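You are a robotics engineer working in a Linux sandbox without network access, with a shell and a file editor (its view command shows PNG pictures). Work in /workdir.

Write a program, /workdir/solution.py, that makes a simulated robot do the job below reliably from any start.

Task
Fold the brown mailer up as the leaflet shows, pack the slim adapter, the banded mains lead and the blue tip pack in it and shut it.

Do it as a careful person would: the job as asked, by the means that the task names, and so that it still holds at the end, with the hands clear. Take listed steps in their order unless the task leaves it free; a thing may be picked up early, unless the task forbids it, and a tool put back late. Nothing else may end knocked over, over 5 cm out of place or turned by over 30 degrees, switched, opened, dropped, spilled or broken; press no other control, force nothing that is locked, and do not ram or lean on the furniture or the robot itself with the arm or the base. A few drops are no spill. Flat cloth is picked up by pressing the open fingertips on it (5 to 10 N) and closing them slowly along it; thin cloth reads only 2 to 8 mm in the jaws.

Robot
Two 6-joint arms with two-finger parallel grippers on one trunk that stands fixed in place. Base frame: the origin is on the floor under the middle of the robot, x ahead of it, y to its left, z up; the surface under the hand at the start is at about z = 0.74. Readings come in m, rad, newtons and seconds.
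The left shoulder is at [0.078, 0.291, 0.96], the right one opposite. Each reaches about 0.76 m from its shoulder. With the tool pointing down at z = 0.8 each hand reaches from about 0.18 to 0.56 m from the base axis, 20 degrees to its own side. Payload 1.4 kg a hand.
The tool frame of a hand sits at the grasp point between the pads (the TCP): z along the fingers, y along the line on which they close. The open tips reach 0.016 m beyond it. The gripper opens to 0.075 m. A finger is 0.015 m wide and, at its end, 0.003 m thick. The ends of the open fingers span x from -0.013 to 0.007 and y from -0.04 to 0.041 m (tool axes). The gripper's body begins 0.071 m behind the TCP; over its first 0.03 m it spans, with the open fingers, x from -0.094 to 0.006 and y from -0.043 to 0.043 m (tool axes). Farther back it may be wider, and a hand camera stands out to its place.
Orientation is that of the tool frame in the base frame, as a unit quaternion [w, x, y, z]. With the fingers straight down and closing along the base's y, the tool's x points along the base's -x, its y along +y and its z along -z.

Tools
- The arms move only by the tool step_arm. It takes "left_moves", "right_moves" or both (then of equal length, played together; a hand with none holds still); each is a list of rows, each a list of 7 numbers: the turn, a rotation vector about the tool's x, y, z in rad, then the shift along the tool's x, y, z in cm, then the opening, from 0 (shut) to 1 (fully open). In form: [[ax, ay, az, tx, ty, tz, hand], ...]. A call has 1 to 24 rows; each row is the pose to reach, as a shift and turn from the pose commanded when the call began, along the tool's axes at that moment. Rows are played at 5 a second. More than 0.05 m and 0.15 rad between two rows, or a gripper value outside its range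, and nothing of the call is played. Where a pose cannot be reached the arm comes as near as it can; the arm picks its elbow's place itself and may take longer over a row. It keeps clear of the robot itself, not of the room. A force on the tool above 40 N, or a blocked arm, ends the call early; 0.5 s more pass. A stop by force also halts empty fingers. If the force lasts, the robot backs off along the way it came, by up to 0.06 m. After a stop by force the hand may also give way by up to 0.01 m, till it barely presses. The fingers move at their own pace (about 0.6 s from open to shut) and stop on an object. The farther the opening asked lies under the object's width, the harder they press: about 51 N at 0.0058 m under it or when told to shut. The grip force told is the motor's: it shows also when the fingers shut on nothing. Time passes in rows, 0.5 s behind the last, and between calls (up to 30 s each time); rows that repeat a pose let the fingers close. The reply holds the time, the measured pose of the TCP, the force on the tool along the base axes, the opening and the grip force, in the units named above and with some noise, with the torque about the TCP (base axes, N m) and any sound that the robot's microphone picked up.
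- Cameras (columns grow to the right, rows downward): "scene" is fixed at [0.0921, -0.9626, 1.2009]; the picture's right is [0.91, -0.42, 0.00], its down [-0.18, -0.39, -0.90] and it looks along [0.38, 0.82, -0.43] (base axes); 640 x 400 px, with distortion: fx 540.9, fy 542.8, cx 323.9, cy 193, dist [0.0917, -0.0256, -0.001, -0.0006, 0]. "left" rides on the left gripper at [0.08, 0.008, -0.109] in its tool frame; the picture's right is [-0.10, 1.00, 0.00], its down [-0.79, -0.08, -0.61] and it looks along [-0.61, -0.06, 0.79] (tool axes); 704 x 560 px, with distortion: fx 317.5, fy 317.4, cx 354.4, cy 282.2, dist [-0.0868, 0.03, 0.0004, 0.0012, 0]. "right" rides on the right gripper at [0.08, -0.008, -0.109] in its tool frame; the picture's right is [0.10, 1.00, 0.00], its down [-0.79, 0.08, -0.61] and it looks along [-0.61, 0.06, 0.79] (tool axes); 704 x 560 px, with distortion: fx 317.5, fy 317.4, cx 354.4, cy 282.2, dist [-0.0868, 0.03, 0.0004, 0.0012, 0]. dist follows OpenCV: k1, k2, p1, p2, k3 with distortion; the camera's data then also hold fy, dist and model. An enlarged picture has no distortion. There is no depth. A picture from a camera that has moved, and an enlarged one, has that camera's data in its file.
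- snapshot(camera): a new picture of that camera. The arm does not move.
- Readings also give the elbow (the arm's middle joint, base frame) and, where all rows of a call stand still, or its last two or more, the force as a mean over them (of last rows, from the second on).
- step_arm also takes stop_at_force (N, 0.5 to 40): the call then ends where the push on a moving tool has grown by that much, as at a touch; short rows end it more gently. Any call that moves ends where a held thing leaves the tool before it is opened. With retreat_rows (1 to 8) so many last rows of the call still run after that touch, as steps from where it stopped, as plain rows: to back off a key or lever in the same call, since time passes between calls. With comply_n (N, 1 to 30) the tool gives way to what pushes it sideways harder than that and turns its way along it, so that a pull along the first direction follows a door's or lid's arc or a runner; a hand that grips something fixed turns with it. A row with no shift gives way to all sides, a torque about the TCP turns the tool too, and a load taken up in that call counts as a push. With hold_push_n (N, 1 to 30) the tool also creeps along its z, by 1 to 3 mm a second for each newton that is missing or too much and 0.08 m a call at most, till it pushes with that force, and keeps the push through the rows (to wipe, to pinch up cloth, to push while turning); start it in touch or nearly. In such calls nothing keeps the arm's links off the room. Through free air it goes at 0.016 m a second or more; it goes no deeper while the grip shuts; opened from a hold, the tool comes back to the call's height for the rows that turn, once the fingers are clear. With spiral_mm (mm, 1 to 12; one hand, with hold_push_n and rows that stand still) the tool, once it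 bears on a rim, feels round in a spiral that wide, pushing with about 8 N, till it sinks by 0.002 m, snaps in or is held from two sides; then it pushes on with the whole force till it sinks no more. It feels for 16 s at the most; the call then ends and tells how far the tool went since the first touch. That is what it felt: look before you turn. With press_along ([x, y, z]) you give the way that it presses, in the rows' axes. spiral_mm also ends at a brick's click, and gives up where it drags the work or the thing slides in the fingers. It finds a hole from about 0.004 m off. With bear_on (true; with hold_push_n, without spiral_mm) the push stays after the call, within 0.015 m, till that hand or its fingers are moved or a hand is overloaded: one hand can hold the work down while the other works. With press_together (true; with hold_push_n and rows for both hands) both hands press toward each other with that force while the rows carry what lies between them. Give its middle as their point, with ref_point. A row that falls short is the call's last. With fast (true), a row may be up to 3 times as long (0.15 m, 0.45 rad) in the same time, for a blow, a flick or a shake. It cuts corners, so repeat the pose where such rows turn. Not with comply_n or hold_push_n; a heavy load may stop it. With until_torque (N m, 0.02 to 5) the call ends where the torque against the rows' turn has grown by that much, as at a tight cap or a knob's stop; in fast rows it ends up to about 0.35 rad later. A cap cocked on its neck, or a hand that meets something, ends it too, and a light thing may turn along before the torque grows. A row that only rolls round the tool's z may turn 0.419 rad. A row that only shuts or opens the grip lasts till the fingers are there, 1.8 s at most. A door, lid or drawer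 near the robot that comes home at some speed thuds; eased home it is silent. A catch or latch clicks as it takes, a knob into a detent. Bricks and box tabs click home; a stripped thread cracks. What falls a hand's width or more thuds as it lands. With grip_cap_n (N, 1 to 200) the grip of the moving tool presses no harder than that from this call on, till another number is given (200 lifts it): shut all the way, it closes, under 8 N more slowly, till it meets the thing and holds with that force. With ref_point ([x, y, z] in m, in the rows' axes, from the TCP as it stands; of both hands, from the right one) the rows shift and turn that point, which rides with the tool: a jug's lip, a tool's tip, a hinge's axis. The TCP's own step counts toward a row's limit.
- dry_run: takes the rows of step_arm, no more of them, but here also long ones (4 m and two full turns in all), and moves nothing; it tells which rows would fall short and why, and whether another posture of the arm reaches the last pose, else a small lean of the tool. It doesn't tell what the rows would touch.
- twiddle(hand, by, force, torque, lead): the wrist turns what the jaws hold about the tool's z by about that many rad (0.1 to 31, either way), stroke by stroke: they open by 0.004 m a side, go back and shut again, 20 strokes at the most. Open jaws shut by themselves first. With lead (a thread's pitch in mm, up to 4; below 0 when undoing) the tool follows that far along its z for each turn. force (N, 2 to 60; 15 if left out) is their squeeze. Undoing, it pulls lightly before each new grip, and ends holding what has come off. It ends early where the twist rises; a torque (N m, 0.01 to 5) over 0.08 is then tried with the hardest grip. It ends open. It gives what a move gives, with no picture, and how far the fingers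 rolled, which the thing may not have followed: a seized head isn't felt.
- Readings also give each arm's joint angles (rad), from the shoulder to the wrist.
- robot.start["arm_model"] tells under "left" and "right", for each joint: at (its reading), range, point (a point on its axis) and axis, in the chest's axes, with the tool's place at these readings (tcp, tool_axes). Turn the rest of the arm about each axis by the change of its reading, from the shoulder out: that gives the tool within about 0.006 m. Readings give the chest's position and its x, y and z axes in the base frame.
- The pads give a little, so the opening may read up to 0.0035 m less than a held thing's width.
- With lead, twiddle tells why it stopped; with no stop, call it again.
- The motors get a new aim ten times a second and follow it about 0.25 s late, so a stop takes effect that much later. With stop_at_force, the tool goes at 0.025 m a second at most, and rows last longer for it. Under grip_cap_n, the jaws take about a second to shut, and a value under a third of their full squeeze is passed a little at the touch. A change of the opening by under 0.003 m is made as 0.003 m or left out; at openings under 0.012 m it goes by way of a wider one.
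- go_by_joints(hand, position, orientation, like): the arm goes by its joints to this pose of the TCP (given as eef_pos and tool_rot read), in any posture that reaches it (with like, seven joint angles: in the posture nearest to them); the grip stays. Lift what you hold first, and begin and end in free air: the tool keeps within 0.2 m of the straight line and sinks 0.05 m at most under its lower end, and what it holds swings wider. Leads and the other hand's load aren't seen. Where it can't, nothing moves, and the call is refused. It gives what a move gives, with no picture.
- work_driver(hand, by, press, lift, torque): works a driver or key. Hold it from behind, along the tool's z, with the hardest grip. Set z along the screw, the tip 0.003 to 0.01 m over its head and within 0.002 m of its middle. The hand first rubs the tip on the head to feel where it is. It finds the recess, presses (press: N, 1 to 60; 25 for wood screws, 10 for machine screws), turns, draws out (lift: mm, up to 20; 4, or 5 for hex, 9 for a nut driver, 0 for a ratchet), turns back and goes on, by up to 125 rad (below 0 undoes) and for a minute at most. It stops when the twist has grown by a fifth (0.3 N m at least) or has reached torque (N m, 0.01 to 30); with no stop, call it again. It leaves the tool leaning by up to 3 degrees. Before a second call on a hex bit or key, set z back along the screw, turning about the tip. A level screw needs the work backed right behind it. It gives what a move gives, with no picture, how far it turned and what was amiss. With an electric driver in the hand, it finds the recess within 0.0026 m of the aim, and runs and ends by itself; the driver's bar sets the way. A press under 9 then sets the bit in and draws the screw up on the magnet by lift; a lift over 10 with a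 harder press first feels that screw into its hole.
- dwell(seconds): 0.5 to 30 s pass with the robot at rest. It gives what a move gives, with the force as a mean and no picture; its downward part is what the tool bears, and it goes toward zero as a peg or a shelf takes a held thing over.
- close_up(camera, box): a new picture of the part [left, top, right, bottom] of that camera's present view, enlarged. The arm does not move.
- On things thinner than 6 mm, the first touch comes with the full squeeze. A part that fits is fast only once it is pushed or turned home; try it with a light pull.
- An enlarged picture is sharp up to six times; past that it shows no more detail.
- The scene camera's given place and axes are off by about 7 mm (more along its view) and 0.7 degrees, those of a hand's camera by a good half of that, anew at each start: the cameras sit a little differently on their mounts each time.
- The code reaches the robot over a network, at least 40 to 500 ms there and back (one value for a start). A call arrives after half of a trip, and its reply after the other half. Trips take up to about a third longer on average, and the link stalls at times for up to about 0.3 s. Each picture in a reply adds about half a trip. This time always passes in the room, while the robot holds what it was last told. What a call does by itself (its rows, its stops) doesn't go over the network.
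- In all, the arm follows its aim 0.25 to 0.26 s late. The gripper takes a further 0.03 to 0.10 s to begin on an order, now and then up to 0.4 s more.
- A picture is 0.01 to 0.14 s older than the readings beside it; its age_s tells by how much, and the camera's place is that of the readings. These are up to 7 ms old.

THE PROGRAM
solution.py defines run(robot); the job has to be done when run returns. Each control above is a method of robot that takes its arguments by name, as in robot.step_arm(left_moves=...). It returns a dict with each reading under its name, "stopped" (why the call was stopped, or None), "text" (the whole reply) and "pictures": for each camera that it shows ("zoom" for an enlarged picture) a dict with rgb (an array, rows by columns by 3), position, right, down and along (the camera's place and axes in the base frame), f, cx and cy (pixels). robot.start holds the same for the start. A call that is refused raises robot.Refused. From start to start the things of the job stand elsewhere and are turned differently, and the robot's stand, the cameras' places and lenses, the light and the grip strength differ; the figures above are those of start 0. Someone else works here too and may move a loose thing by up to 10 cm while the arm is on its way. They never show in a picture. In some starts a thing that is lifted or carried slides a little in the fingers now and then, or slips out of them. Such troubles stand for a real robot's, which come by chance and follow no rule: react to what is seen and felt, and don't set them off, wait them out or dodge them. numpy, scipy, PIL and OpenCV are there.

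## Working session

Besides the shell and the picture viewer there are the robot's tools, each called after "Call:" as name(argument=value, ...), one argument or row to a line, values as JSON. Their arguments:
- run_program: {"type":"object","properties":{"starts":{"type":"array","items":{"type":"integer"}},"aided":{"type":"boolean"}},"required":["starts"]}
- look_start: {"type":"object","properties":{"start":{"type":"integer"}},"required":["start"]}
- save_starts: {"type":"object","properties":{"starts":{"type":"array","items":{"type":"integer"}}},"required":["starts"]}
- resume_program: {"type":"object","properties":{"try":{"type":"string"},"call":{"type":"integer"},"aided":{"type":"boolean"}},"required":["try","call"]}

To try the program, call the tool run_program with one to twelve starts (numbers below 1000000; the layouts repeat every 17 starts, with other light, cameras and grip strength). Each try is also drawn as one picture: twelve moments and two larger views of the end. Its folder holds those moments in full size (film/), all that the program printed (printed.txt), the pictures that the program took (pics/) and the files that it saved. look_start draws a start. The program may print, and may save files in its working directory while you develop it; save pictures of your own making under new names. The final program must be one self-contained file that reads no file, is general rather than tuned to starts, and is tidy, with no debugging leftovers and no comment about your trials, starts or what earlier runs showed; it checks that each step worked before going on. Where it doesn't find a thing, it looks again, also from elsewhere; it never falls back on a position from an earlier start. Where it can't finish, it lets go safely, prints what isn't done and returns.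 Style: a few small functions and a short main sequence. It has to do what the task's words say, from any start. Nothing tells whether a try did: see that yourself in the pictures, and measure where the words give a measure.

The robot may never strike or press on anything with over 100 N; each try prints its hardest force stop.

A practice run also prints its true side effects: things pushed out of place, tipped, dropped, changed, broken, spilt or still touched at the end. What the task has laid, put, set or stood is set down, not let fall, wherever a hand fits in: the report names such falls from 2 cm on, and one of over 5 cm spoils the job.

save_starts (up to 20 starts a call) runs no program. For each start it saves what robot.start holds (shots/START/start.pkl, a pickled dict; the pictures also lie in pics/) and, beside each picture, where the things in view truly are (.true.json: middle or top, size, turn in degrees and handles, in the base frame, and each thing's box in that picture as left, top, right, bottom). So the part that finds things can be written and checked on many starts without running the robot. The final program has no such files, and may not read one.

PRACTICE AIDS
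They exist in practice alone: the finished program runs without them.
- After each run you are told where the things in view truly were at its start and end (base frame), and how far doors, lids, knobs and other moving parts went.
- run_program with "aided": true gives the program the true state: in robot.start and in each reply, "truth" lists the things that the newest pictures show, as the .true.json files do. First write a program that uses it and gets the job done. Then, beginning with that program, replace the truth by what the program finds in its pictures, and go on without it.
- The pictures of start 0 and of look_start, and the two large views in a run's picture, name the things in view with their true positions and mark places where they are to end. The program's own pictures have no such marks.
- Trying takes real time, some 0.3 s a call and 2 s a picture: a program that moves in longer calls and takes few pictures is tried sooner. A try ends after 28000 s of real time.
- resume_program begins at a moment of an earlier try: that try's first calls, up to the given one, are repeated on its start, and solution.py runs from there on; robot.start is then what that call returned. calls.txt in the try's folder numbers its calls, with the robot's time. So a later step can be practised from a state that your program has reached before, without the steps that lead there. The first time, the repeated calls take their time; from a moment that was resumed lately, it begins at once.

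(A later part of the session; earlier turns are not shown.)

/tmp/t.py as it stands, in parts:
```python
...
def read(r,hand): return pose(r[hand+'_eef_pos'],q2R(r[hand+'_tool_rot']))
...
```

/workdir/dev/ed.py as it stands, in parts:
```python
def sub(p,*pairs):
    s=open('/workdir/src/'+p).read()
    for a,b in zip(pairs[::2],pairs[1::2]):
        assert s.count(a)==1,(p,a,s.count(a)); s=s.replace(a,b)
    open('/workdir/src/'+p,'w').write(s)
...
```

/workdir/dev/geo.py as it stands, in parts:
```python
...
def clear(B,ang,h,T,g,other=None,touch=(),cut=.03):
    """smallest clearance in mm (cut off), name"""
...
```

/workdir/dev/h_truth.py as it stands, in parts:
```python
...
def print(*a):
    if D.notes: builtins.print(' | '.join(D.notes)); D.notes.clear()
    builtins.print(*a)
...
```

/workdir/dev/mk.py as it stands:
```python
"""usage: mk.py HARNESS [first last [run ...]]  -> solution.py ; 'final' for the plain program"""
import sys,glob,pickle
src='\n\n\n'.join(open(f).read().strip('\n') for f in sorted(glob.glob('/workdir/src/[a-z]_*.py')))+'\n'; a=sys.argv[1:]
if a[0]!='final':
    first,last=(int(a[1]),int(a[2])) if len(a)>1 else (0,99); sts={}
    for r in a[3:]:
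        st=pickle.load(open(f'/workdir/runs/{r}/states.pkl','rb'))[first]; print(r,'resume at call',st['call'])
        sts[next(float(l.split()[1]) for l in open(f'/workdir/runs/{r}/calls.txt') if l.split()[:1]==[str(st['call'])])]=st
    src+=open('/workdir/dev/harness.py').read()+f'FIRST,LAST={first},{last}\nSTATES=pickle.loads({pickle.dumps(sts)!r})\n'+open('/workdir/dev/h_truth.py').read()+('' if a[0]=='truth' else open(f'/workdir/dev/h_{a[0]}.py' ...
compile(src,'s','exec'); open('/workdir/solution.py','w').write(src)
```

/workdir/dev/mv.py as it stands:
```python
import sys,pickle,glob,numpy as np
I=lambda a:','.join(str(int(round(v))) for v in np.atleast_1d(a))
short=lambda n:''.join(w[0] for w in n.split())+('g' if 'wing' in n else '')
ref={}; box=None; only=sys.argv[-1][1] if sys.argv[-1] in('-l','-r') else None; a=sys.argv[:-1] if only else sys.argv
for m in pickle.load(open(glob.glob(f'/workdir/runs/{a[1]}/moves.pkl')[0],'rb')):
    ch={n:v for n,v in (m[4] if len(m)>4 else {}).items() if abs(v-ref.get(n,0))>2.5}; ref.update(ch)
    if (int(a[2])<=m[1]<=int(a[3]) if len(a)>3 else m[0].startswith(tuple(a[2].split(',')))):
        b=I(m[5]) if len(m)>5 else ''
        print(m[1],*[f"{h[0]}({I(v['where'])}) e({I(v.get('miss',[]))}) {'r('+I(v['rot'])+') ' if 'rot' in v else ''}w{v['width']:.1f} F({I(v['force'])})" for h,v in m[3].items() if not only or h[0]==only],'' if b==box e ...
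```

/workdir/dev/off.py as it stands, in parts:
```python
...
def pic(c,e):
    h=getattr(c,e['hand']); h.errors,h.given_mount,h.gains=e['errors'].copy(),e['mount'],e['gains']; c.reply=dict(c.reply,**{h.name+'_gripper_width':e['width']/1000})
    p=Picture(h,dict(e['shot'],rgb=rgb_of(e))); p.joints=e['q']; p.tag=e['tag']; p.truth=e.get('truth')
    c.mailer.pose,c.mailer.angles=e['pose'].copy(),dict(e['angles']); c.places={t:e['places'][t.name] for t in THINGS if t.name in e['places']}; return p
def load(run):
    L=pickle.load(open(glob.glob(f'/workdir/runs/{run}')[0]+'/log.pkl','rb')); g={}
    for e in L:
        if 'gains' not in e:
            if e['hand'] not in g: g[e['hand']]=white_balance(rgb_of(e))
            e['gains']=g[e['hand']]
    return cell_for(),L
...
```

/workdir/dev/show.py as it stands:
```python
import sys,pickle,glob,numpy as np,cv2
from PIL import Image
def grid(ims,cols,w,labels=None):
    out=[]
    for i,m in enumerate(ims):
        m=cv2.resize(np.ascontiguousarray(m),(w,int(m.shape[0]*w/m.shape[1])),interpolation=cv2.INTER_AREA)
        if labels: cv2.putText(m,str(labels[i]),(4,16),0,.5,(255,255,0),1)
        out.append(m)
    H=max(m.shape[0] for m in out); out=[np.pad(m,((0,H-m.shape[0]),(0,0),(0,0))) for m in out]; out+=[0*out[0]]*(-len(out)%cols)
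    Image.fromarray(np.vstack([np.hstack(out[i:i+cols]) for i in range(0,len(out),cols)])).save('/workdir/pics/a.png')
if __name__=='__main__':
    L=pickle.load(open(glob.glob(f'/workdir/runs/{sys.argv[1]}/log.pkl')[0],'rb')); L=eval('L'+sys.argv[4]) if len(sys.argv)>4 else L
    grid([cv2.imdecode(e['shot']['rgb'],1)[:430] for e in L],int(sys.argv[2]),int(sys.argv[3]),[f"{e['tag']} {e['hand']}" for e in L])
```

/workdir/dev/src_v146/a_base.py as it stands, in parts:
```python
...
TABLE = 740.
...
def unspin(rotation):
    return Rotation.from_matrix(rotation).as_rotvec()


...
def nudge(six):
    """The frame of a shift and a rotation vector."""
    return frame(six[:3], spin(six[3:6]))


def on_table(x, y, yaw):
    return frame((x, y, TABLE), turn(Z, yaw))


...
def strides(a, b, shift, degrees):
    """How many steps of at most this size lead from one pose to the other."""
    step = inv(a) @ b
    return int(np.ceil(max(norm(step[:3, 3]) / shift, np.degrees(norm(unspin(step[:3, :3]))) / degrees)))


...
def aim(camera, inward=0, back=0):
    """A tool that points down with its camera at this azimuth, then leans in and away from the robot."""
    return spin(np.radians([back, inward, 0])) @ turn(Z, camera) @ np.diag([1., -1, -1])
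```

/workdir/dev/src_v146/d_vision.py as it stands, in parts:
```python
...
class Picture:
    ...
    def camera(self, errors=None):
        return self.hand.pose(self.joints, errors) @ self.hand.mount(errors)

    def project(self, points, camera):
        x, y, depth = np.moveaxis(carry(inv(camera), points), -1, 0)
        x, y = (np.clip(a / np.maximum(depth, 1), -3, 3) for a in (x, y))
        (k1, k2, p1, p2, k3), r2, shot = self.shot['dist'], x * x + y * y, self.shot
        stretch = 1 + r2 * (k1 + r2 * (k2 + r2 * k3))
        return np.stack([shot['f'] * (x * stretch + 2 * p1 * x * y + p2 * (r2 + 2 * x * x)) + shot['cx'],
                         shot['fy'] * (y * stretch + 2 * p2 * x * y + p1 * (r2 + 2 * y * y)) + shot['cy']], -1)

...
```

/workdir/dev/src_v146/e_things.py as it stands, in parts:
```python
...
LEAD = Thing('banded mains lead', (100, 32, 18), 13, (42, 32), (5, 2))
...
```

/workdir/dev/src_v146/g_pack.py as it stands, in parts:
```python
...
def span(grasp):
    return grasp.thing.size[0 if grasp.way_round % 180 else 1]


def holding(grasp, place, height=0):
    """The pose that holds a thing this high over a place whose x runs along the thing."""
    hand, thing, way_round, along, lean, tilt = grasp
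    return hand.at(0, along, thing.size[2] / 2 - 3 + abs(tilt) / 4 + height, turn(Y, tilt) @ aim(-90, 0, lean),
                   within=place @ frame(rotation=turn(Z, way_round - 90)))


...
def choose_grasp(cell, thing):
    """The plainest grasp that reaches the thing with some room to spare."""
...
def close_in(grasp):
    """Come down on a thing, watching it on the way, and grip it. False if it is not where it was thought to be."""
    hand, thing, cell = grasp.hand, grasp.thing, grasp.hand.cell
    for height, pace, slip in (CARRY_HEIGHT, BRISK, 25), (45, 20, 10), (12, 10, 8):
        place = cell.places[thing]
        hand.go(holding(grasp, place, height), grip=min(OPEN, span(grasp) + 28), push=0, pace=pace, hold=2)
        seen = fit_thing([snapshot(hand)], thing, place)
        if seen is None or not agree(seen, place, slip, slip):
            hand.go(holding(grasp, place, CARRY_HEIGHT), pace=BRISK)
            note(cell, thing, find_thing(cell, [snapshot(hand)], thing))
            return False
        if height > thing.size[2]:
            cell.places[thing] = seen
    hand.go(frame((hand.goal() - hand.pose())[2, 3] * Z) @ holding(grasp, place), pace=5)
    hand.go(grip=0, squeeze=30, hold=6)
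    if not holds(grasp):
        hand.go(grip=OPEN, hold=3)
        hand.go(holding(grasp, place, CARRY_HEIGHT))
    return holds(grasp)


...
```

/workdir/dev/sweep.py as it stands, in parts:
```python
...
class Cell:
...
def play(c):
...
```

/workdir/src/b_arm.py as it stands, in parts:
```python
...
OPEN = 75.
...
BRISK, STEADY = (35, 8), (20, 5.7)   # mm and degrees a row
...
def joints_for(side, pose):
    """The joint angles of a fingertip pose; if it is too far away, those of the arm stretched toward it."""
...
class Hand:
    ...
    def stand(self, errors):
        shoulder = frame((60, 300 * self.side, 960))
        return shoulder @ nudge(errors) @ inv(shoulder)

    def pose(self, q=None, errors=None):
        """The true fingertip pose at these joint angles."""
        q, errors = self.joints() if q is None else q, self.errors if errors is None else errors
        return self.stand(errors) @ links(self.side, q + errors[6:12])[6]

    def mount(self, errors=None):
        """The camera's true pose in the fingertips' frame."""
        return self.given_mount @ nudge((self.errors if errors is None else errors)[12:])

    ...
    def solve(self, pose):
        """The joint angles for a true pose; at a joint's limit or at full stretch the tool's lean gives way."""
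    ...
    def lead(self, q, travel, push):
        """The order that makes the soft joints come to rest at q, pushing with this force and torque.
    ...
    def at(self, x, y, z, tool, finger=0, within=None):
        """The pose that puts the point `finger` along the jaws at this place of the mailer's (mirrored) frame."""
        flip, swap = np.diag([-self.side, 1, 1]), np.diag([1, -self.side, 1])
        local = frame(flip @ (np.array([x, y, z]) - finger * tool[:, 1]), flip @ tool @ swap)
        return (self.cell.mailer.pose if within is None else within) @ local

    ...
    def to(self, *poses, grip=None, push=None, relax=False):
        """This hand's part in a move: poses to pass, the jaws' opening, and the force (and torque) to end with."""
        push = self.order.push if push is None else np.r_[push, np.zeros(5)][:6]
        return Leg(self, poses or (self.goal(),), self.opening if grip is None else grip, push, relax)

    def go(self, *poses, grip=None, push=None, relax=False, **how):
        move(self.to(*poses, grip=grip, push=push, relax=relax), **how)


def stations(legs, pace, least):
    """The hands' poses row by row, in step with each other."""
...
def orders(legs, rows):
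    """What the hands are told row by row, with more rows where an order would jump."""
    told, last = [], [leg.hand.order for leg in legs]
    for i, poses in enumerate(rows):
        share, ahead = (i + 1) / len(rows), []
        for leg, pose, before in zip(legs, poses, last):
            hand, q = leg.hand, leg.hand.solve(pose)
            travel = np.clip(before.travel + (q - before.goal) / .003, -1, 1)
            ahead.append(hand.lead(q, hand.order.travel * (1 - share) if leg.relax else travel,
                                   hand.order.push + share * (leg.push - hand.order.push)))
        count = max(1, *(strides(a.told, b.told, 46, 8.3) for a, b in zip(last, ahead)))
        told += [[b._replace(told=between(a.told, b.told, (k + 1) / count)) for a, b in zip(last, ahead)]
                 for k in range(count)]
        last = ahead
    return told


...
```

```bash
cd /workdir/dev; cat > t74.py <<'E'
exec(open('off.py').read())
np.set_printoptions(precision=3)
c,L=load('148_start42'); E={e['call']:e for e in L}
sift=cv2.SIFT_create()
for a,b in (33,35),(39,41),(45,47),(35,41):
    pa,pb=pic(c,E[a]),pic(c,E[b])
    (ka,da),(kb,db)=(sift.detectAndCompute(cv2.cvtColor(p.shot['rgb'],cv2.COLOR_RGB2GRAY),p.clear.astype(np.uint8)) for p in(pa,pb))
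    ms=[m for m,n in cv2.BFMatcher().knnMatch(da,db,k=2) if m.distance<.7*n.distance]
    A=np.array([ka[m.queryIdx].pt for m in ms]); B=np.array([kb[m.trainIdx].pt for m in ms]); s=pb.shot
    K=np.array([[s['f'],0,s['cx']],[0,s['fy'],s['cy']],[0,0,1]]); r=cv2.undistortPoints(B[:,None],K,np.array(s['dist']))[:,0]; cam=pb.camera()
    d=np.c_[r,np.ones(len(r))]@cam[:3,:3].T; P=cam[:3,3]+d*((TABLE+12-cam[2,3])/d[:,2])[:,None]
    f=least_squares(lambda x:(pa.project(P,pb.camera()@nudge(x*[1,1,1,.01,.01,.01]))-A).ravel(),np.zeros(6),loss='soft_l1')
    T=pb.camera()@nudge(f.x*[1,1,1,.01,.01,.01]); h=c.left
    q=joints_for(1,inv(h.stand(h.errors))@T@inv(h.mount()))-h.errors[6:12]
    print(a,b,len(ms),np.median(abs(f.fun)).round(2),'cam shift',(T-pa.camera())[:3,3].round(1),'rot',np.degrees(unspin(T[:3,:3]@pa.camera()[:3,:3].T)).round(1),'dq',q-pa.joints)
    for j in range(6):
        g=least_squares(lambda x:(pa.project(P,h.pose(pa.joints+x*np.eye(6)[j])@h.mount())-A).ravel(),[0.],loss='soft_l1'); print('   ',j,g.x.round(3),np.median(abs(g.fun)).round(1),end='')
    print()
E
python3 t74.py
```

```text
33 35 73 0.55 cam shift [16.   1.8 30.2] rot [ 2.8 -3.9 -0.3] dq [ 0.011  0.066 -0.232  0.084  0.022  0.002]
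    0 [0.014] 26.0    1 [-0.087] 13.5    2 [-0.099] 0.8    3 [-0.096] 15.1    4 [-0.034] 23.1    5 [-0.073] 22.9
39 41 73 0.75 cam shift [12.   3.9 21.6] rot [ 1.7 -3.8 -0.3] dq [ 0.002  0.076 -0.23   0.082  0.004 -0.004]
    0 [0.011] 24.6    1 [-0.071] 11.3    2 [-0.082] 1.2    3 [-0.086] 9.1    4 [-0.025] 26.7    5 [-0.122] 23.1
45 47 83 0.62 cam shift [13.9  3.3 27. ] rot [ 2.3 -4.4 -0.3] dq [ 0.006  0.071 -0.237  0.08   0.01  -0.002]
    0 [0.013] 25.7    1 [-0.087] 11.4    2 [-0.097] 0.9    3 [-0.113] 11.3    4 [-0.031] 24.6    5 [-0.09] 29.2
35 41 90 0.34 cam shift [-0.7 -0.2 -0. ] rot [ 0.  -0.1  0.1] dq [-0.    -0.013  0.026 -0.015  0.     0.002]
    0 [-0.] 0.4    1 [0.] 0.6    2 [0.] 0.5    3 [0.] 0.5    4 [0.001] 0.4    5 [0.003] 0.4
```

```bash
cd /workdir/dev; python3 mv.py 148_start44 11. -r | head -24; echo; python3 mv.py 148_start45 11. -r | head -12; for s in 34 35 36 37 38 39 40 41 43; do echo $s; python3 mv.py 148_start$s 11. -r | grep " r(" | sed -n 2,4p; done
```

```text
276 r(169,85,57) e(1,-3,-3) r(-1,-1,0) w0.0 F(1,0,2) [0,-1,0]
277 
278 
279 
280 r(173,85,13) e(2,-3,-2) r(-1,0,0) w0.0 F(1,1,3) 
281 r(166,89,9) e() w0.0 F(0,-1,0) 
282 r(167,90,9) e(1,0,0) r(0,0,0) w0.0 F(0,-1,-1) 
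283 r(164,89,12) e(-2,0,3) r(0,1,0) w19.7 F(-2,-2,3) [-5,0,0]
284 
285 r(196,70,122) e(0,6,3) r(1,-1,0) w20.0 F(-1,2,-2) 
286 r(168,-17,198) e(-3,2,-2) r(0,-1,0) w74.8 F(-3,-2,-2) 
287 r(170,-18,198) e(-2,1,-2) r(0,-1,-1) w74.8 F(-4,-2,-1) 
292 r(171,87,58) e(3,-2,-2) r(-1,0,0) w0.0 F(1,0,3) [0,1,0]
293 
294 
295 
296 r(173,86,12) e(2,-3,-3) r(-1,0,0) w0.0 F(-1,0,2) 
297 r(169,90,5) e(-2,2,11) r(0,2,1) w0.0 F(-3,-1,6) 
298 r(154,86,7) e(3,-1,-2) r(0,-1,0) w0.0 F(-4,-4,3) 
299 r(141,93,29) e(-1,5,5) r(1,0,0) w0.0 F(-1,-2,-2)  rbe45
300 r(116,93,44) e(-8,5,8) r(2,1,1) w0.0 F(0,-2,-4)  rbe75
301 r(92,88,49) e(-6,0,5) r(1,1,1) w0.0 F(-3,-3,2)  rbe106
302 r(76,88,39) e(-2,0,2) r(0,1,0) w0.0 F(-3,-4,1)  rbe131
303 r(65,88,26) e(0,0,0) r(0,0,0) w0.0 F(-2,-2,3)  rbe154

289 r(169,82,56) e(1,-5,-4) r(-1,0,0) w0.0 F(0,0,3) [0,-1,0]
290 
291 
292 
293 r(171,84,13) e(0,-4,-2) r(-1,0,0) w0.0 F(0,1,2) 
294 r(169,84,5) e(-2,-4,11) r(-1,2,1) w0.0 F(-8,-4,12) 
295 r(157,87,9) e() w0.0 F(0,0,0) [-4,0,-1]
296 r(157,87,9) e(0,0,0) r(0,0,0) w0.0 F(0,0,0) 
297 r(155,87,11) e(-2,0,2) r(0,1,0) w19.6 F(-4,-2,6) [-13,-1,-2] rbe21
298 
299 r(183,69,127) e(-2,7,6) r(2,-1,0) w19.9 F(0,1,-2) [-14,-2,-2] rbe16
300 r(159,-26,199) e(-4,2,0) r(1,0,1) w74.9 F(-3,-2,-2) 
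34
279 r(172,85,13) e(0,-3,-2) r(-1,0,0) w0.0 F(1,1,2) 
280 r(169,86,4) e(-2,-2,10) r(0,2,1) w0.0 F(-10,-6,14) 
281 r(166,86,5) e(15,-2,-3) r(-2,0,-2) w0.0 F(-11,-13,16) 
35
245 r(172,85,13) e(0,-3,-2) r(-1,0,0) w0.0 F(-1,0,2) 
246 r(169,86,6) e(-2,-2,12) r(0,2,1) w0.0 F(-8,-5,10) 
247 r(157,88,7) e(6,0,-2) r(0,0,-1) w0.0 F(-6,-5,4) 
36
230 r(171,86,12) e(0,-3,-3) r(-1,0,0) w0.0 F(0,2,1) 
231 r(170,86,5) e(-1,-2,11) r(0,2,1) w0.0 F(-8,-6,11) 
232 r(154,88,7) e(3,0,-2) r(0,0,0) w0.0 F(-5,-4,3) 
37
261 r(172,84,12) e(1,-4,-3) r(-1,0,0) w0.0 F(1,0,1) 
262 r(169,86,6) e(-2,-2,12) r(0,2,1) w0.0 F(-7,-4,10) 
263 r(152,86,8) e(1,-2,-2) r(0,0,0) w0.0 F(-4,-3,2) 
38
259 r(172,85,13) e(1,-3,-2) r(-1,0,0) w0.0 F(0,0,2) 
260 r(169,87,5) e(-2,-1,11) r(0,2,1) w0.0 F(-7,-4,11) 
261 r(156,88,6) e(5,0,-2) r(0,0,-1) w0.0 F(-6,-5,4) 
39
277 r(170,87,12) e(-1,-1,-3) r(0,0,0) w0.0 F(1,0,2) 
278 r(169,88,5) e(-2,0,11) r(1,2,1) w0.0 F(-5,-2,8) 
279 r(157,88,7) e(6,0,-1) r(-1,0,-1) w0.0 F(3,-2,0) 
40
241 r(171,84,13) e(0,-4,-2) r(-1,0,0) w0.0 F(1,1,1) 
242 r(169,86,5) e(-2,-2,11) r(0,2,1) w0.0 F(-7,-3,10) 
243 r(157,86,7) e(6,-2,-2) r(-1,0,-1) w0.0 F(-4,-5,4) 
41
219 r(170,84,11) e(-1,-4,-4) r(-1,0,0) w0.0 F(1,0,3) 
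220 r(168,86,5) e(-3,-2,11) r(0,2,1) w0.0 F(-7,-1,10) 
221 r(155,86,7) e(5,-2,-1) r(-1,0,-1) w0.0 F(4,-4,-1) 
43
219 r(173,85,12) e(2,-3,-3) r(-1,0,0) w0.0 F(0,1,2) 
220 r(170,87,6) e(-1,-1,12) r(0,2,1) w0.0 F(-9,-6,14) 
221 r(156,86,7) e(5,-2,-3) r(-1,0,-1) w0.0 F(-7,-8,8) 
```

```bash
cd /workdir; python3 - <<'E'
exec(open('dev/ed.py').read())
sub('b_arm.py','''    """What the hands are told row by row, with more rows where an order would jump."""''','''    """What the hands are told row by row, with more rows where an order would jump or an elbow swing fast."""''')
sub('b_arm.py','''        count = max(1, *(strides(a.told, b.told, 46, 8.3) for a, b in zip(last, ahead)))
''','''        count = max(max(strides(a.told, b.told, 46, 8.3), 1 + int(((b.goal - a.goal)[2] / .25) ** 2))
                    for a, b in zip(last, ahead))
''')
sub('g_pack.py','''        hand.go(holding(grasp, place, height), grip=min(OPEN, span(grasp) + 28), push=0, pace=pace, hold=2)
''','''        hand.go(holding(grasp, place, height), grip=min(OPEN, span(grasp) + 28), push=0, pace=pace,
                hold=2 + 2 * cell.attempt)
''')
E
cd dev; cat > sw6.py <<'E'
import sys; sys.argv=['x']
exec(open('sweep.py').read().split("if __name__")[0])
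_o=orders; X_={}
def orders(legs,rows):
    t=_o(legs,rows); c=legs[0].hand.cell
    prev=[l.hand.order.goal for l in legs]; extra=0
    for r in rows:
        q=[l.hand.solve(p) for l,p in zip(legs,r)]; extra+=max(int(((b-a)[2]/.25)**2) for a,b in zip(prev,q)); prev=q
    if extra: X_.setdefault(c.tag,[]).append(extra)
    return t
for st in (385,0),(365,80):
    X_.clear(); c=Cell(*st); play(c); print(st,c.rows,X_)
E
python3 sw6.py
cat > t75.py <<'E'
exec(open('off.py').read())
np.set_printoptions(precision=2)
c,L=load('148_start42'); e=[e for e in L if e['call']==35][0]; pic(c,e); h=c.left; c.station=on_table(393,68,-84)
g=choose_grasp(c,LEAD); h.order=h.lead(h.solve(h.at(230,-50,170,aim(-90,5,10),within=c.station)),np.zeros(6),np.zeros(6))
legs=[h.to(holding(g,c.places[LEAD],105))]
print(np.array([joints_for(1,o[0].told)[2] for o in orders(legs,stations(legs,BRISK,1))]))
E
python3 t75.py
```

```text
(385, 0) 2042 {'lower_lid:r': [2, 2]}
(365, 80) 2038 {'bend_tuck:r': [1], 'lower_lid:r': [2, 2]}
[1.95 1.87 1.78 1.68 1.57 1.44 1.29 1.12 0.89 0.79 0.67 0.5 ]
```

```bash
cd /workdir; python3 dev/mk.py final; awk 'length>120' solution.py; python3 -m pyflakes solution.py 2>/dev/null; cp solution.py dev/final_v149.py; cp -r src dev/src_v149; diff dev/final_v146.py solution.py | grep -c '^[<>]'
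```

```text
54
```

Call:
run_program(
  starts=[59,61,62,63,64,66,67,71,73,77,82,85],
)

```text
start 59: the program ran to its end; ended at 1020 s after 525 calls; force stops 0; side effects: none; picture: runs/149_start59/film.png
truly, at the start (base frame, m): brown mailer middle [0.428, 0.16, 0.741], turned -78.0 degrees; slim adapter middle [0.454, 0.442, 0.753], turned -30.0 degrees; brown mailer inside top [0.432, 0.161, 0.743], turned -78.0 degrees; banded mains lead middle [0.571, 0.463, 0.749], turned 120.0 degrees; blue tip pack middle [0.37, -0.227, 0.749], turned 23.0 degrees; brown mailer right front ear middle [0.361, 0.013, 0.741], turned to -0.0 degrees (shut 90.0, open 0.0); brown mailer front wall middle [0.332, 0.139, 0.741], turned to 0.0 degrees (shut 90.0, open 0.0); brown mailer left front ear middle [0.306, 0.265, 0.741], turned to -0.0 degrees (shut 90.0, open 0.0); brown mailer right outer wall middle [0.457, 0.026, 0.741], turned to 0.0 degrees (shut 90.0, open 0.0); brown mailer right wall top middle [0.465, -0.011, 0.741], turned to 0.0 degrees (shut 90.0, open 0.0); brown mailer right inner wall middle [0.473, -0.047, 0.741], turned to 0.0 degrees (shut 90.0, open 0.0); brown mailer left wall top middle [0.39, 0.331, 0.741], turned to 0.0 degrees (shut 90.0, open 0.0); brown mailer left outer wall middle [0.398, 0.294, 0.741], turned to 0.0 degrees (shut 90.0, open 0.0); brown mailer left inner wall middle [0.383, 0.367, 0.741], turned to 0.0 degrees (shut 90.0, open 0.0); brown mailer right back ear middle [0.55, 0.055, 0.741], turned to 0.0 degrees (shut 90.0, open 0.0); brown mailer left back ear middle [0.495, 0.306, 0.741], turned to 0.0 degrees (shut 90.0, open 0.0)
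truly, at the end (base frame, m): brown mailer middle [0.363, 0.086, 0.741], turned -92.0 degrees; slim adapter middle [0.352, 0.519, 0.753], turned 87.0 degrees; brown mailer inside top [0.367, 0.086, 0.743], turned -92.0 degrees; banded mains lead middle [0.523, 0.403, 0.749], turned 120.0 degrees; blue tip pack middle [0.422, -0.374, 0.749], turned -3.0 degrees; brown mailer right lid wing middle [0.423, -0.034, 0.873], turned to 0.2 degrees (shut 90.0, open 0.0); brown mailer left lid wing middle [0.433, 0.201, 0.873], turned to 0.1 degrees (shut 90.0, open 0.0); brown mailer right wall top middle [0.359, -0.014, 0.809], turned to 93.4 degrees (shut 90.0, open 0.0); brown mailer left wall top middle [0.368, 0.186, 0.81], turned to 90.3 degrees (shut 90.0, open 0.0); brown mailer right front ear middle [0.324, -0.012, 0.775], turned to 89.6 degrees (shut 90.0, open 0.0); brown mailer right outer wall middle [0.359, -0.017, 0.776], turned to 89.6 degrees (shut 90.0, open 0.0); brown mailer left outer wall middle [0.368, 0.19, 0.776], turned to 89.6 degrees (shut 90.0, open 0.0); brown mailer right inner wall middle [0.359, -0.01, 0.776], turned to 86.0 degrees (shut 90.0, open 0.0); brown mailer left inner wall middle [0.367, 0.182, 0.776], turned to 89.1 degrees (shut 90.0, open 0.0); brown mailer tuck flap middle [0.429, 0.083, 0.965], turned to -0.0 degrees (shut 90.0, open 0.0); brown mailer left back ear middle [0.403, 0.185, 0.774], turned to 89.6 degrees (shut 90.0, open 0.0)
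truly, parts that move: brown mailer right front ear turns from 90 (shut) to 0 (open) degrees: -0 at the start, -76.6 to 161.6 on the way, 89.6 at the end; brown mailer front wall turns from 90 (shut) to 0 (open) degrees: 0 at the start, 0 to 160.9 on the way, 89.3 at the end; brown mailer left front ear turns from 90 (shut) to 0 (open) degrees: -0 at the start, -76.6 to 161.9 on the way, 89.6 at the end; brown mailer right outer wall turns from 90 (shut) to 0 (open) degrees: 0 at the start, -0.1 to 90.4 on the way, 89.6 at the end; brown mailer right wall top turns from 90 (shut) to 0 (open) degrees: 0 at the start, -1.3 to 99.6 on the way, 93.4 at the end; brown mailer right inner wall turns from 90 (shut) to 0 (open) degrees: 0 at the start, 0 to 101 on the way, 86 at the end; brown mailer left wall top turns from 90 (shut) to 0 (open) degrees: 0 at the start, -1.2 to 99.3 on the way, 90.3 at the end; brown mailer left outer wall turns from 90 (shut) to 0 (open) degrees: 0 at the start, -0.1 to 90.4 on the way, 89.6 at the end
Stopped because could not pack the slim adapter. The mailer is not packed, not shut.

start 61: the program ran to its end; ended at 921 s after 581 calls; force stops 1, the hardest at 40 N; side effects: none; picture: runs/149_start61/film.png
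truly, at the start (base frame, m): brown mailer middle [0.269, 0.052, 0.741], turned -103.0 degrees; slim adapter middle [0.318, 0.469, 0.753], turned 101.0 degrees; brown mailer inside top [0.273, 0.051, 0.743], turned -103.0 degrees; banded mains lead middle [0.508, 0.243, 0.749], turned 123.0 degrees; blue tip pack middle [0.32, -0.291, 0.749], turned 89.0 degrees; brown mailer left inner wall middle [0.317, 0.258, 0.741], turned to 0.0 degrees (shut 90.0, open 0.0); brown mailer left wall top middle [0.309, 0.222, 0.741], turned to 0.0 degrees (shut 90.0, open 0.0); brown mailer right outer wall middle [0.238, -0.082, 0.741], turned to 0.0 degrees (shut 90.0, open 0.0); brown mailer right wall top middle [0.23, -0.119, 0.741], turned to 0.0 degrees (shut 90.0, open 0.0); brown mailer right back ear middle [0.334, -0.095, 0.741], turned to 0.0 degrees (shut 90.0, open 0.0); brown mailer left outer wall middle [0.3, 0.186, 0.741], turned to 0.0 degrees (shut 90.0, open 0.0); brown mailer right inner wall middle [0.221, -0.154, 0.741], turned to 0.0 degrees (shut 90.0, open 0.0); brown mailer right front ear middle [0.146, -0.052, 0.741], turned to -0.0 degrees (shut 90.0, open 0.0); brown mailer back wall middle [0.365, 0.03, 0.741], turned to -0.0 degrees (shut 90.0, open 0.0); brown mailer left front ear middle [0.204, 0.199, 0.741], turned to -0.0 degrees (shut 90.0, open 0.0); brown mailer left back ear middle [0.392, 0.155, 0.741], turned to 0.0 degrees (shut 90.0, open 0.0)
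truly, at the end (base frame, m): brown mailer right wall top middle [0.362, -0.023, 0.81], turned to 86.1 degrees (shut 90.0, open 0.0); brown mailer left wall top middle [0.358, 0.178, 0.809], turned to 91.5 degrees (shut 90.0, open 0.0); brown mailer right front ear middle [0.326, -0.023, 0.775], turned to 89.6 degrees (shut 90.0, open 0.0); brown mailer right outer wall middle [0.362, -0.026, 0.776], turned to 89.6 degrees (shut 90.0, open 0.0); brown mailer right lid wing middle [0.362, -0.013, 0.782], turned to 93.3 degrees (shut 90.0, open 0.0); brown mailer right inner wall middle [0.362, -0.019, 0.776], turned to 93.3 degrees (shut 90.0, open 0.0); brown mailer left front ear middle [0.322, 0.177, 0.775], turned to 89.6 degrees (shut 90.0, open 0.0); brown mailer left outer wall middle [0.358, 0.181, 0.776], turned to 89.6 degrees (shut 90.0, open 0.0); brown mailer left lid wing middle [0.358, 0.168, 0.782], turned to 93.2 degrees (shut 90.0, open 0.0); brown mailer left inner wall middle [0.358, 0.174, 0.776], turned to 87.9 degrees (shut 90.0, open 0.0); brown mailer lid middle [0.36, 0.077, 0.807], turned to 91.1 degrees (shut 90.0, open 0.0); brown mailer front wall middle [0.295, 0.076, 0.775], turned to 89.3 degrees (shut 90.0, open 0.0); brown mailer tuck flap middle [0.298, 0.076, 0.774], turned to 88.5 degrees (shut 90.0, open 0.0); brown mailer back wall middle [0.423, 0.079, 0.776], turned to 91.0 degrees (shut 90.0, open 0.0); tape measure middle [0.395, 0.575, 0.773], turned -20.0 degrees; leaflet middle [0.557, -0.369, 0.873], turned -93.0 degrees
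truly, parts that move: brown mailer left inner wall turns from 90 (shut) to 0 (open) degrees: 0 at the start, 0 to 106.6 on the way, 87.9 at the end; brown mailer left wall top turns from 90 (shut) to 0 (open) degrees: 0 at the start, -1.4 to 98.3 on the way, 91.5 at the end; brown mailer right outer wall turns from 90 (shut) to 0 (open) degrees: 0 at the start, -0.1 to 90.4 on the way, 89.6 at the end; brown mailer right wall top turns from 90 (shut) to 0 (open) degrees: 0 at the start, -1 to 98.9 on the way, 86.1 at the end; brown mailer right back ear turns from 90 (shut) to 0 (open) degrees: 0 at the start, -0.1 to 172 on the way, 89.6 at the end; brown mailer left outer wall turns from 90 (shut) to 0 (open) degrees: 0 at the start, -0.1 to 90.5 on the way, 89.6 at the end; brown mailer right inner wall turns from 90 (shut) to 0 (open) degrees: 0 at the start, 0 to 110 on the way, 93.3 at the end; brown mailer right front ear turns from 90 (shut) to 0 (open) degrees: -0 at the start, -76.8 to 161.2 on the way, 89.6 at the end
raise_front: stopped in row 3 (left hand): the force on the tool passed its limit at 40 N (the readings are from after the stop); the commanded pose is now the measured one
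The mailer is folded, packed and shut.

start 62: the program ran to its end; ended at 1052 s after 543 calls; force stops 0; side effects: none; picture: runs/149_start62/film.png
truly, at the start (base frame, m): brown mailer middle [0.439, -0.039, 0.741], turned -54.0 degrees; slim adapter middle [0.465, 0.253, 0.753], turned -102.0 degrees; brown mailer inside top [0.442, -0.036, 0.743], turned -54.0 degrees; banded mains lead middle [0.601, 0.313, 0.749], turned -100.0 degrees; blue tip pack middle [0.418, -0.324, 0.749], turned -166.0 degrees; brown mailer left front ear middle [0.285, 0.009, 0.741], turned to -0.0 degrees (shut 90.0, open 0.0); brown mailer front wall middle [0.359, -0.096, 0.741], turned to 0.0 degrees (shut 90.0, open 0.0); brown mailer left outer wall middle [0.358, 0.073, 0.741], turned to 0.0 degrees (shut 90.0, open 0.0); tape measure middle [0.495, 0.475, 0.773], turned -20.0 degrees; brown mailer left wall top middle [0.336, 0.103, 0.741], turned to 0.0 degrees (shut 90.0, open 0.0); brown mailer right front ear middle [0.436, -0.2, 0.741], turned to -0.0 degrees (shut 90.0, open 0.0); brown mailer left inner wall middle [0.314, 0.133, 0.741], turned to 0.0 degrees (shut 90.0, open 0.0); brown mailer right outer wall middle [0.519, -0.15, 0.741], turned to 0.0 degrees (shut 90.0, open 0.0); brown mailer left back ear middle [0.441, 0.122, 0.741], turned to 0.0 degrees (shut 90.0, open 0.0); brown mailer back wall middle [0.518, 0.019, 0.741], turned to -0.0 degrees (shut 90.0, open 0.0); fifteen volt lead middle [0.375, 0.745, 0.743]
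truly, at the end (base frame, m): brown mailer right wall top middle [0.393, -0.114, 0.81], turned to 88.5 degrees (shut 90.0, open 0.0); brown mailer left wall top middle [0.398, 0.086, 0.81], turned to 89.2 degrees (shut 90.0, open 0.0); brown mailer right front ear middle [0.358, -0.113, 0.775], turned to 89.6 degrees (shut 90.0, open 0.0); brown mailer right lid wing middle [0.394, -0.104, 0.782], turned to 94.2 degrees (shut 90.0, open 0.0); brown mailer right outer wall middle [0.393, -0.118, 0.776], turned to 89.6 degrees (shut 90.0, open 0.0); brown mailer right inner wall middle [0.394, -0.11, 0.776], turned to 90.9 degrees (shut 90.0, open 0.0); brown mailer left front ear middle [0.362, 0.087, 0.775], turned to 89.6 degrees (shut 90.0, open 0.0); brown mailer left outer wall middle [0.398, 0.089, 0.776], turned to 89.6 degrees (shut 90.0, open 0.0); brown mailer left lid wing middle [0.398, 0.076, 0.782], turned to 94.6 degrees (shut 90.0, open 0.0); brown mailer left inner wall middle [0.398, 0.082, 0.776], turned to 90.2 degrees (shut 90.0, open 0.0); brown mailer lid middle [0.396, -0.014, 0.807], turned to 91.4 degrees (shut 90.0, open 0.0); brown mailer front wall middle [0.331, -0.013, 0.775], turned to 89.3 degrees (shut 90.0, open 0.0); brown mailer tuck flap middle [0.334, -0.013, 0.774], turned to 88.2 degrees (shut 90.0, open 0.0); brown mailer back wall middle [0.459, -0.015, 0.776], turned to 90.7 degrees (shut 90.0, open 0.0); tape measure middle [0.495, 0.475, 0.773], turned -20.0 degrees; sticky notes middle [0.69, 0.34, 0.765], turned -104.0 degrees
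truly, parts that move: brown mailer left front ear turns from 90 (shut) to 0 (open) degrees: -0 at the start, -77.1 to 162.9 on the way, 89.6 at the end; brown mailer front wall turns from 90 (shut) to 0 (open) degrees: 0 at the start, 0 to 161.1 on the way, 89.3 at the end; brown mailer left outer wall turns from 90 (shut) to 0 (open) degrees: 0 at the start, -0.1 to 90.4 on the way, 89.6 at the end; brown mailer left wall top turns from 90 (shut) to 0 (open) degrees: 0 at the start, -0.8 to 98.5 on the way, 89.2 at the end; brown mailer right front ear turns from 90 (shut) to 0 (open) degrees: -0 at the start, -77.1 to 159.7 on the way, 89.6 at the end; brown mailer left inner wall turns from 90 (shut) to 0 (open) degrees: 0 at the start, 0 to 110 on the way, 90.2 at the end; brown mailer right outer wall turns from 90 (shut) to 0 (open) degrees: 0 at the start, -0.1 to 90.4 on the way, 89.6 at the end; brown mailer left back ear turns from 90 (shut) to 0 (open) degrees: 0 at the start, 0 to 172 on the way, 89.6 at the end
fold_side: left hand out of reach, approached as far as the arm can: row 1 (row 1: the arm can't take that pose from this posture; short by 0.0 m and 0.087 rad)
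The mailer is folded, packed and shut.

start 63: the program ran to its end; ended at 864 s after 510 calls; force stops 0; side effects: none; picture: runs/149_start63/film.png
truly, at the start (base frame, m): brown mailer middle [0.41, -0.018, 0.741], turned -91.0 degrees; slim adapter middle [0.405, 0.388, 0.753], turned -8.0 degrees; brown mailer inside top [0.414, -0.018, 0.743], turned -91.0 degrees; banded mains lead middle [0.444, 0.283, 0.749], turned -154.0 degrees; blue tip pack middle [0.465, -0.458, 0.749], turned 119.0 degrees; brown mailer left inner wall middle [0.413, 0.193, 0.741], turned to 0.0 degrees (shut 90.0, open 0.0); brown mailer left wall top middle [0.412, 0.157, 0.741], turned to 0.0 degrees (shut 90.0, open 0.0); brown mailer left front ear middle [0.315, 0.112, 0.741], turned to -0.0 degrees (shut 90.0, open 0.0); brown mailer left outer wall middle [0.412, 0.119, 0.741], turned to 0.0 degrees (shut 90.0, open 0.0); brown mailer left back ear middle [0.509, 0.109, 0.741], turned to 0.0 degrees (shut 90.0, open 0.0); brown mailer right front ear middle [0.312, -0.146, 0.741], turned to -0.0 degrees (shut 90.0, open 0.0); brown mailer front wall middle [0.313, -0.017, 0.741], turned to 0.0 degrees (shut 90.0, open 0.0); brown mailer right outer wall middle [0.409, -0.156, 0.741], turned to 0.0 degrees (shut 90.0, open 0.0); brown mailer right wall top middle [0.408, -0.193, 0.741], turned to 0.0 degrees (shut 90.0, open 0.0); brown mailer back wall middle [0.509, -0.019, 0.741], turned to -0.0 degrees (shut 90.0, open 0.0); brown mailer left lid wing middle [0.607, 0.097, 0.741], turned to 0.0 degrees (shut 90.0, open 0.0)
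truly, at the end (base frame, m): brown mailer left wall top middle [0.404, 0.099, 0.81], turned to 87.0 degrees (shut 90.0, open 0.0); brown mailer right wall top middle [0.393, -0.101, 0.81], turned to 87.3 degrees (shut 90.0, open 0.0); brown mailer left front ear middle [0.368, 0.101, 0.775], turned to 89.6 degrees (shut 90.0, open 0.0); brown mailer right front ear middle [0.357, -0.099, 0.775], turned to 89.6 degrees (shut 90.0, open 0.0); brown mailer left lid wing middle [0.404, 0.09, 0.782], turned to 93.0 degrees (shut 90.0, open 0.0); brown mailer left outer wall middle [0.404, 0.102, 0.776], turned to 89.6 degrees (shut 90.0, open 0.0); brown mailer left inner wall middle [0.404, 0.095, 0.776], turned to 92.3 degrees (shut 90.0, open 0.0); brown mailer right outer wall middle [0.392, -0.104, 0.776], turned to 89.6 degrees (shut 90.0, open 0.0); brown mailer right lid wing middle [0.394, -0.091, 0.782], turned to 94.1 degrees (shut 90.0, open 0.0); brown mailer right inner wall middle [0.393, -0.097, 0.776], turned to 92.0 degrees (shut 90.0, open 0.0); brown mailer lid middle [0.399, -0.001, 0.807], turned to 91.4 degrees (shut 90.0, open 0.0); brown mailer front wall middle [0.334, 0.003, 0.775], turned to 89.3 degrees (shut 90.0, open 0.0); brown mailer tuck flap middle [0.337, 0.002, 0.774], turned to 88.2 degrees (shut 90.0, open 0.0); brown mailer back wall middle [0.462, -0.004, 0.776], turned to 90.7 degrees (shut 90.0, open 0.0); tape measure middle [0.445, 0.525, 0.773], turned -20.0 degrees; sticky notes middle [0.64, 0.39, 0.765], turned -104.0 degrees
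truly, parts that move: brown mailer left inner wall turns from 90 (shut) to 0 (open) degrees: 0 at the start, 0 to 106.3 on the way, 92.3 at the end; brown mailer left wall top turns from 90 (shut) to 0 (open) degrees: 0 at the start, -1.2 to 99.5 on the way, 87 at the end; brown mailer left front ear turns from 90 (shut) to 0 (open) degrees: -0 at the start, -77.7 to 162.2 on the way, 89.6 at the end; brown mailer left outer wall turns from 90 (shut) to 0 (open) degrees: 0 at the start, -0.1 to 90.4 on the way, 89.6 at the end; brown mailer left back ear turns from 90 (shut) to 0 (open) degrees: 0 at the start, 0 to 172 on the way, 89.6 at the end; brown mailer right front ear turns from 90 (shut) to 0 (open) degrees: -0 at the start, -77.7 to 161.9 on the way, 89.6 at the end; brown mailer front wall turns from 90 (shut) to 0 (open) degrees: 0 at the start, 0 to 161.2 on the way, 89.3 at the end; brown mailer right outer wall turns from 90 (shut) to 0 (open) degrees: 0 at the start, -0.1 to 90.4 on the way, 89.6 at the end
The mailer is folded, packed and shut.

start 64: the program ran to its end; ended at 924 s after 564 calls; force stops 1, the hardest at 40 N; side effects: none; picture: runs/149_start64/film.png
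truly, at the start (base frame, m): brown mailer middle [0.297, -0.024, 0.741], turned -91.0 degrees; slim adapter middle [0.301, 0.319, 0.753], turned 126.0 degrees; brown mailer inside top [0.301, -0.024, 0.743], turned -91.0 degrees; banded mains lead middle [0.508, 0.231, 0.749], turned 143.0 degrees; blue tip pack middle [0.233, -0.379, 0.749], turned -117.0 degrees; brown mailer left back ear middle [0.395, 0.104, 0.741], turned to 0.0 degrees (shut 90.0, open 0.0); brown mailer left wall top middle [0.299, 0.151, 0.741], turned to 0.0 degrees (shut 90.0, open 0.0); brown mailer left inner wall middle [0.299, 0.187, 0.741], turned to 0.0 degrees (shut 90.0, open 0.0); brown mailer left outer wall middle [0.298, 0.113, 0.741], turned to 0.0 degrees (shut 90.0, open 0.0); brown mailer right outer wall middle [0.295, -0.162, 0.741], turned to 0.0 degrees (shut 90.0, open 0.0); brown mailer right wall top middle [0.295, -0.199, 0.741], turned to 0.0 degrees (shut 90.0, open 0.0); brown mailer left lid wing middle [0.493, 0.091, 0.741], turned to 0.0 degrees (shut 90.0, open 0.0); brown mailer right back ear middle [0.392, -0.154, 0.741], turned to 0.0 degrees (shut 90.0, open 0.0); brown mailer right inner wall middle [0.295, -0.236, 0.741], turned to 0.0 degrees (shut 90.0, open 0.0); brown mailer left front ear middle [0.202, 0.106, 0.741], turned to -0.0 degrees (shut 90.0, open 0.0); brown mailer right front ear middle [0.199, -0.152, 0.741], turned to -0.0 degrees (shut 90.0, open 0.0)
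truly, at the end (base frame, m): brown mailer right wall top middle [0.37, -0.026, 0.81], turned to 88.5 degrees (shut 90.0, open 0.0); brown mailer left wall top middle [0.371, 0.174, 0.81], turned to 89.1 degrees (shut 90.0, open 0.0); brown mailer right front ear middle [0.334, -0.026, 0.775], turned to 89.6 degrees (shut 90.0, open 0.0); brown mailer right lid wing middle [0.371, -0.017, 0.782], turned to 92.4 degrees (shut 90.0, open 0.0); brown mailer right outer wall middle [0.37, -0.029, 0.776], turned to 89.6 degrees (shut 90.0, open 0.0); brown mailer right inner wall middle [0.37, -0.022, 0.776], turned to 90.9 degrees (shut 90.0, open 0.0); brown mailer left front ear middle [0.335, 0.174, 0.775], turned to 89.6 degrees (shut 90.0, open 0.0); brown mailer left outer wall middle [0.371, 0.178, 0.776], turned to 89.6 degrees (shut 90.0, open 0.0); brown mailer left lid wing middle [0.371, 0.165, 0.782], turned to 92.9 degrees (shut 90.0, open 0.0); brown mailer left inner wall middle [0.371, 0.17, 0.776], turned to 90.2 degrees (shut 90.0, open 0.0); brown mailer lid middle [0.371, 0.074, 0.807], turned to 91.3 degrees (shut 90.0, open 0.0); brown mailer front wall middle [0.306, 0.074, 0.775], turned to 89.3 degrees (shut 90.0, open 0.0); brown mailer tuck flap middle [0.309, 0.074, 0.774], turned to 88.3 degrees (shut 90.0, open 0.0); brown mailer back wall middle [0.434, 0.074, 0.776], turned to 90.8 degrees (shut 90.0, open 0.0); tape measure middle [0.395, 0.525, 0.773], turned -20.0 degrees; sticky notes middle [0.59, 0.39, 0.765], turned -104.0 degrees
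truly, parts that move: brown mailer left back ear turns from 90 (shut) to 0 (open) degrees: 0 at the start, 0 to 172 on the way, 89.6 at the end; brown mailer left wall top turns from 90 (shut) to 0 (open) degrees: 0 at the start, -0.9 to 99.4 on the way, 89.1 at the end; brown mailer left inner wall turns from 90 (shut) to 0 (open) degrees: 0 at the start, 0 to 100.1 on the way, 90.2 at the end; brown mailer left outer wall turns from 90 (shut) to 0 (open) degrees: 0 at the start, -0.1 to 90.4 on the way, 89.6 at the end; brown mailer right outer wall turns from 90 (shut) to 0 (open) degrees: 0 at the start, -0.1 to 90.4 on the way, 89.6 at the end; brown mailer right wall top turns from 90 (shut) to 0 (open) degrees: 0 at the start, -3.2 to 99.2 on the way, 88.5 at the end; brown mailer left lid wing turns from 90 (shut) to 0 (open) degrees: 0 at the start, 0 to 172 on the way, 92.9 at the end; brown mailer right back ear turns from 90 (shut) to 0 (open) degrees: 0 at the start, -0.1 to 172 on the way, 89.6 at the end
park: right hand out of reach, approached as far as the arm can: row 12 (row 12: joint 6 at its end (1 is at the shoulder); short by 0.003 m and 0.105 rad)
pack: stopped in row 1 (left hand): the force on the tool passed its limit at 40 N (the readings are from after the stop); the commanded pose is now the measured one
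The mailer is folded, packed and shut.

start 66: the program ran to its end; ended at 886 s after 551 calls; force stops 0; side effects: none; picture: runs/149_start66/film.png
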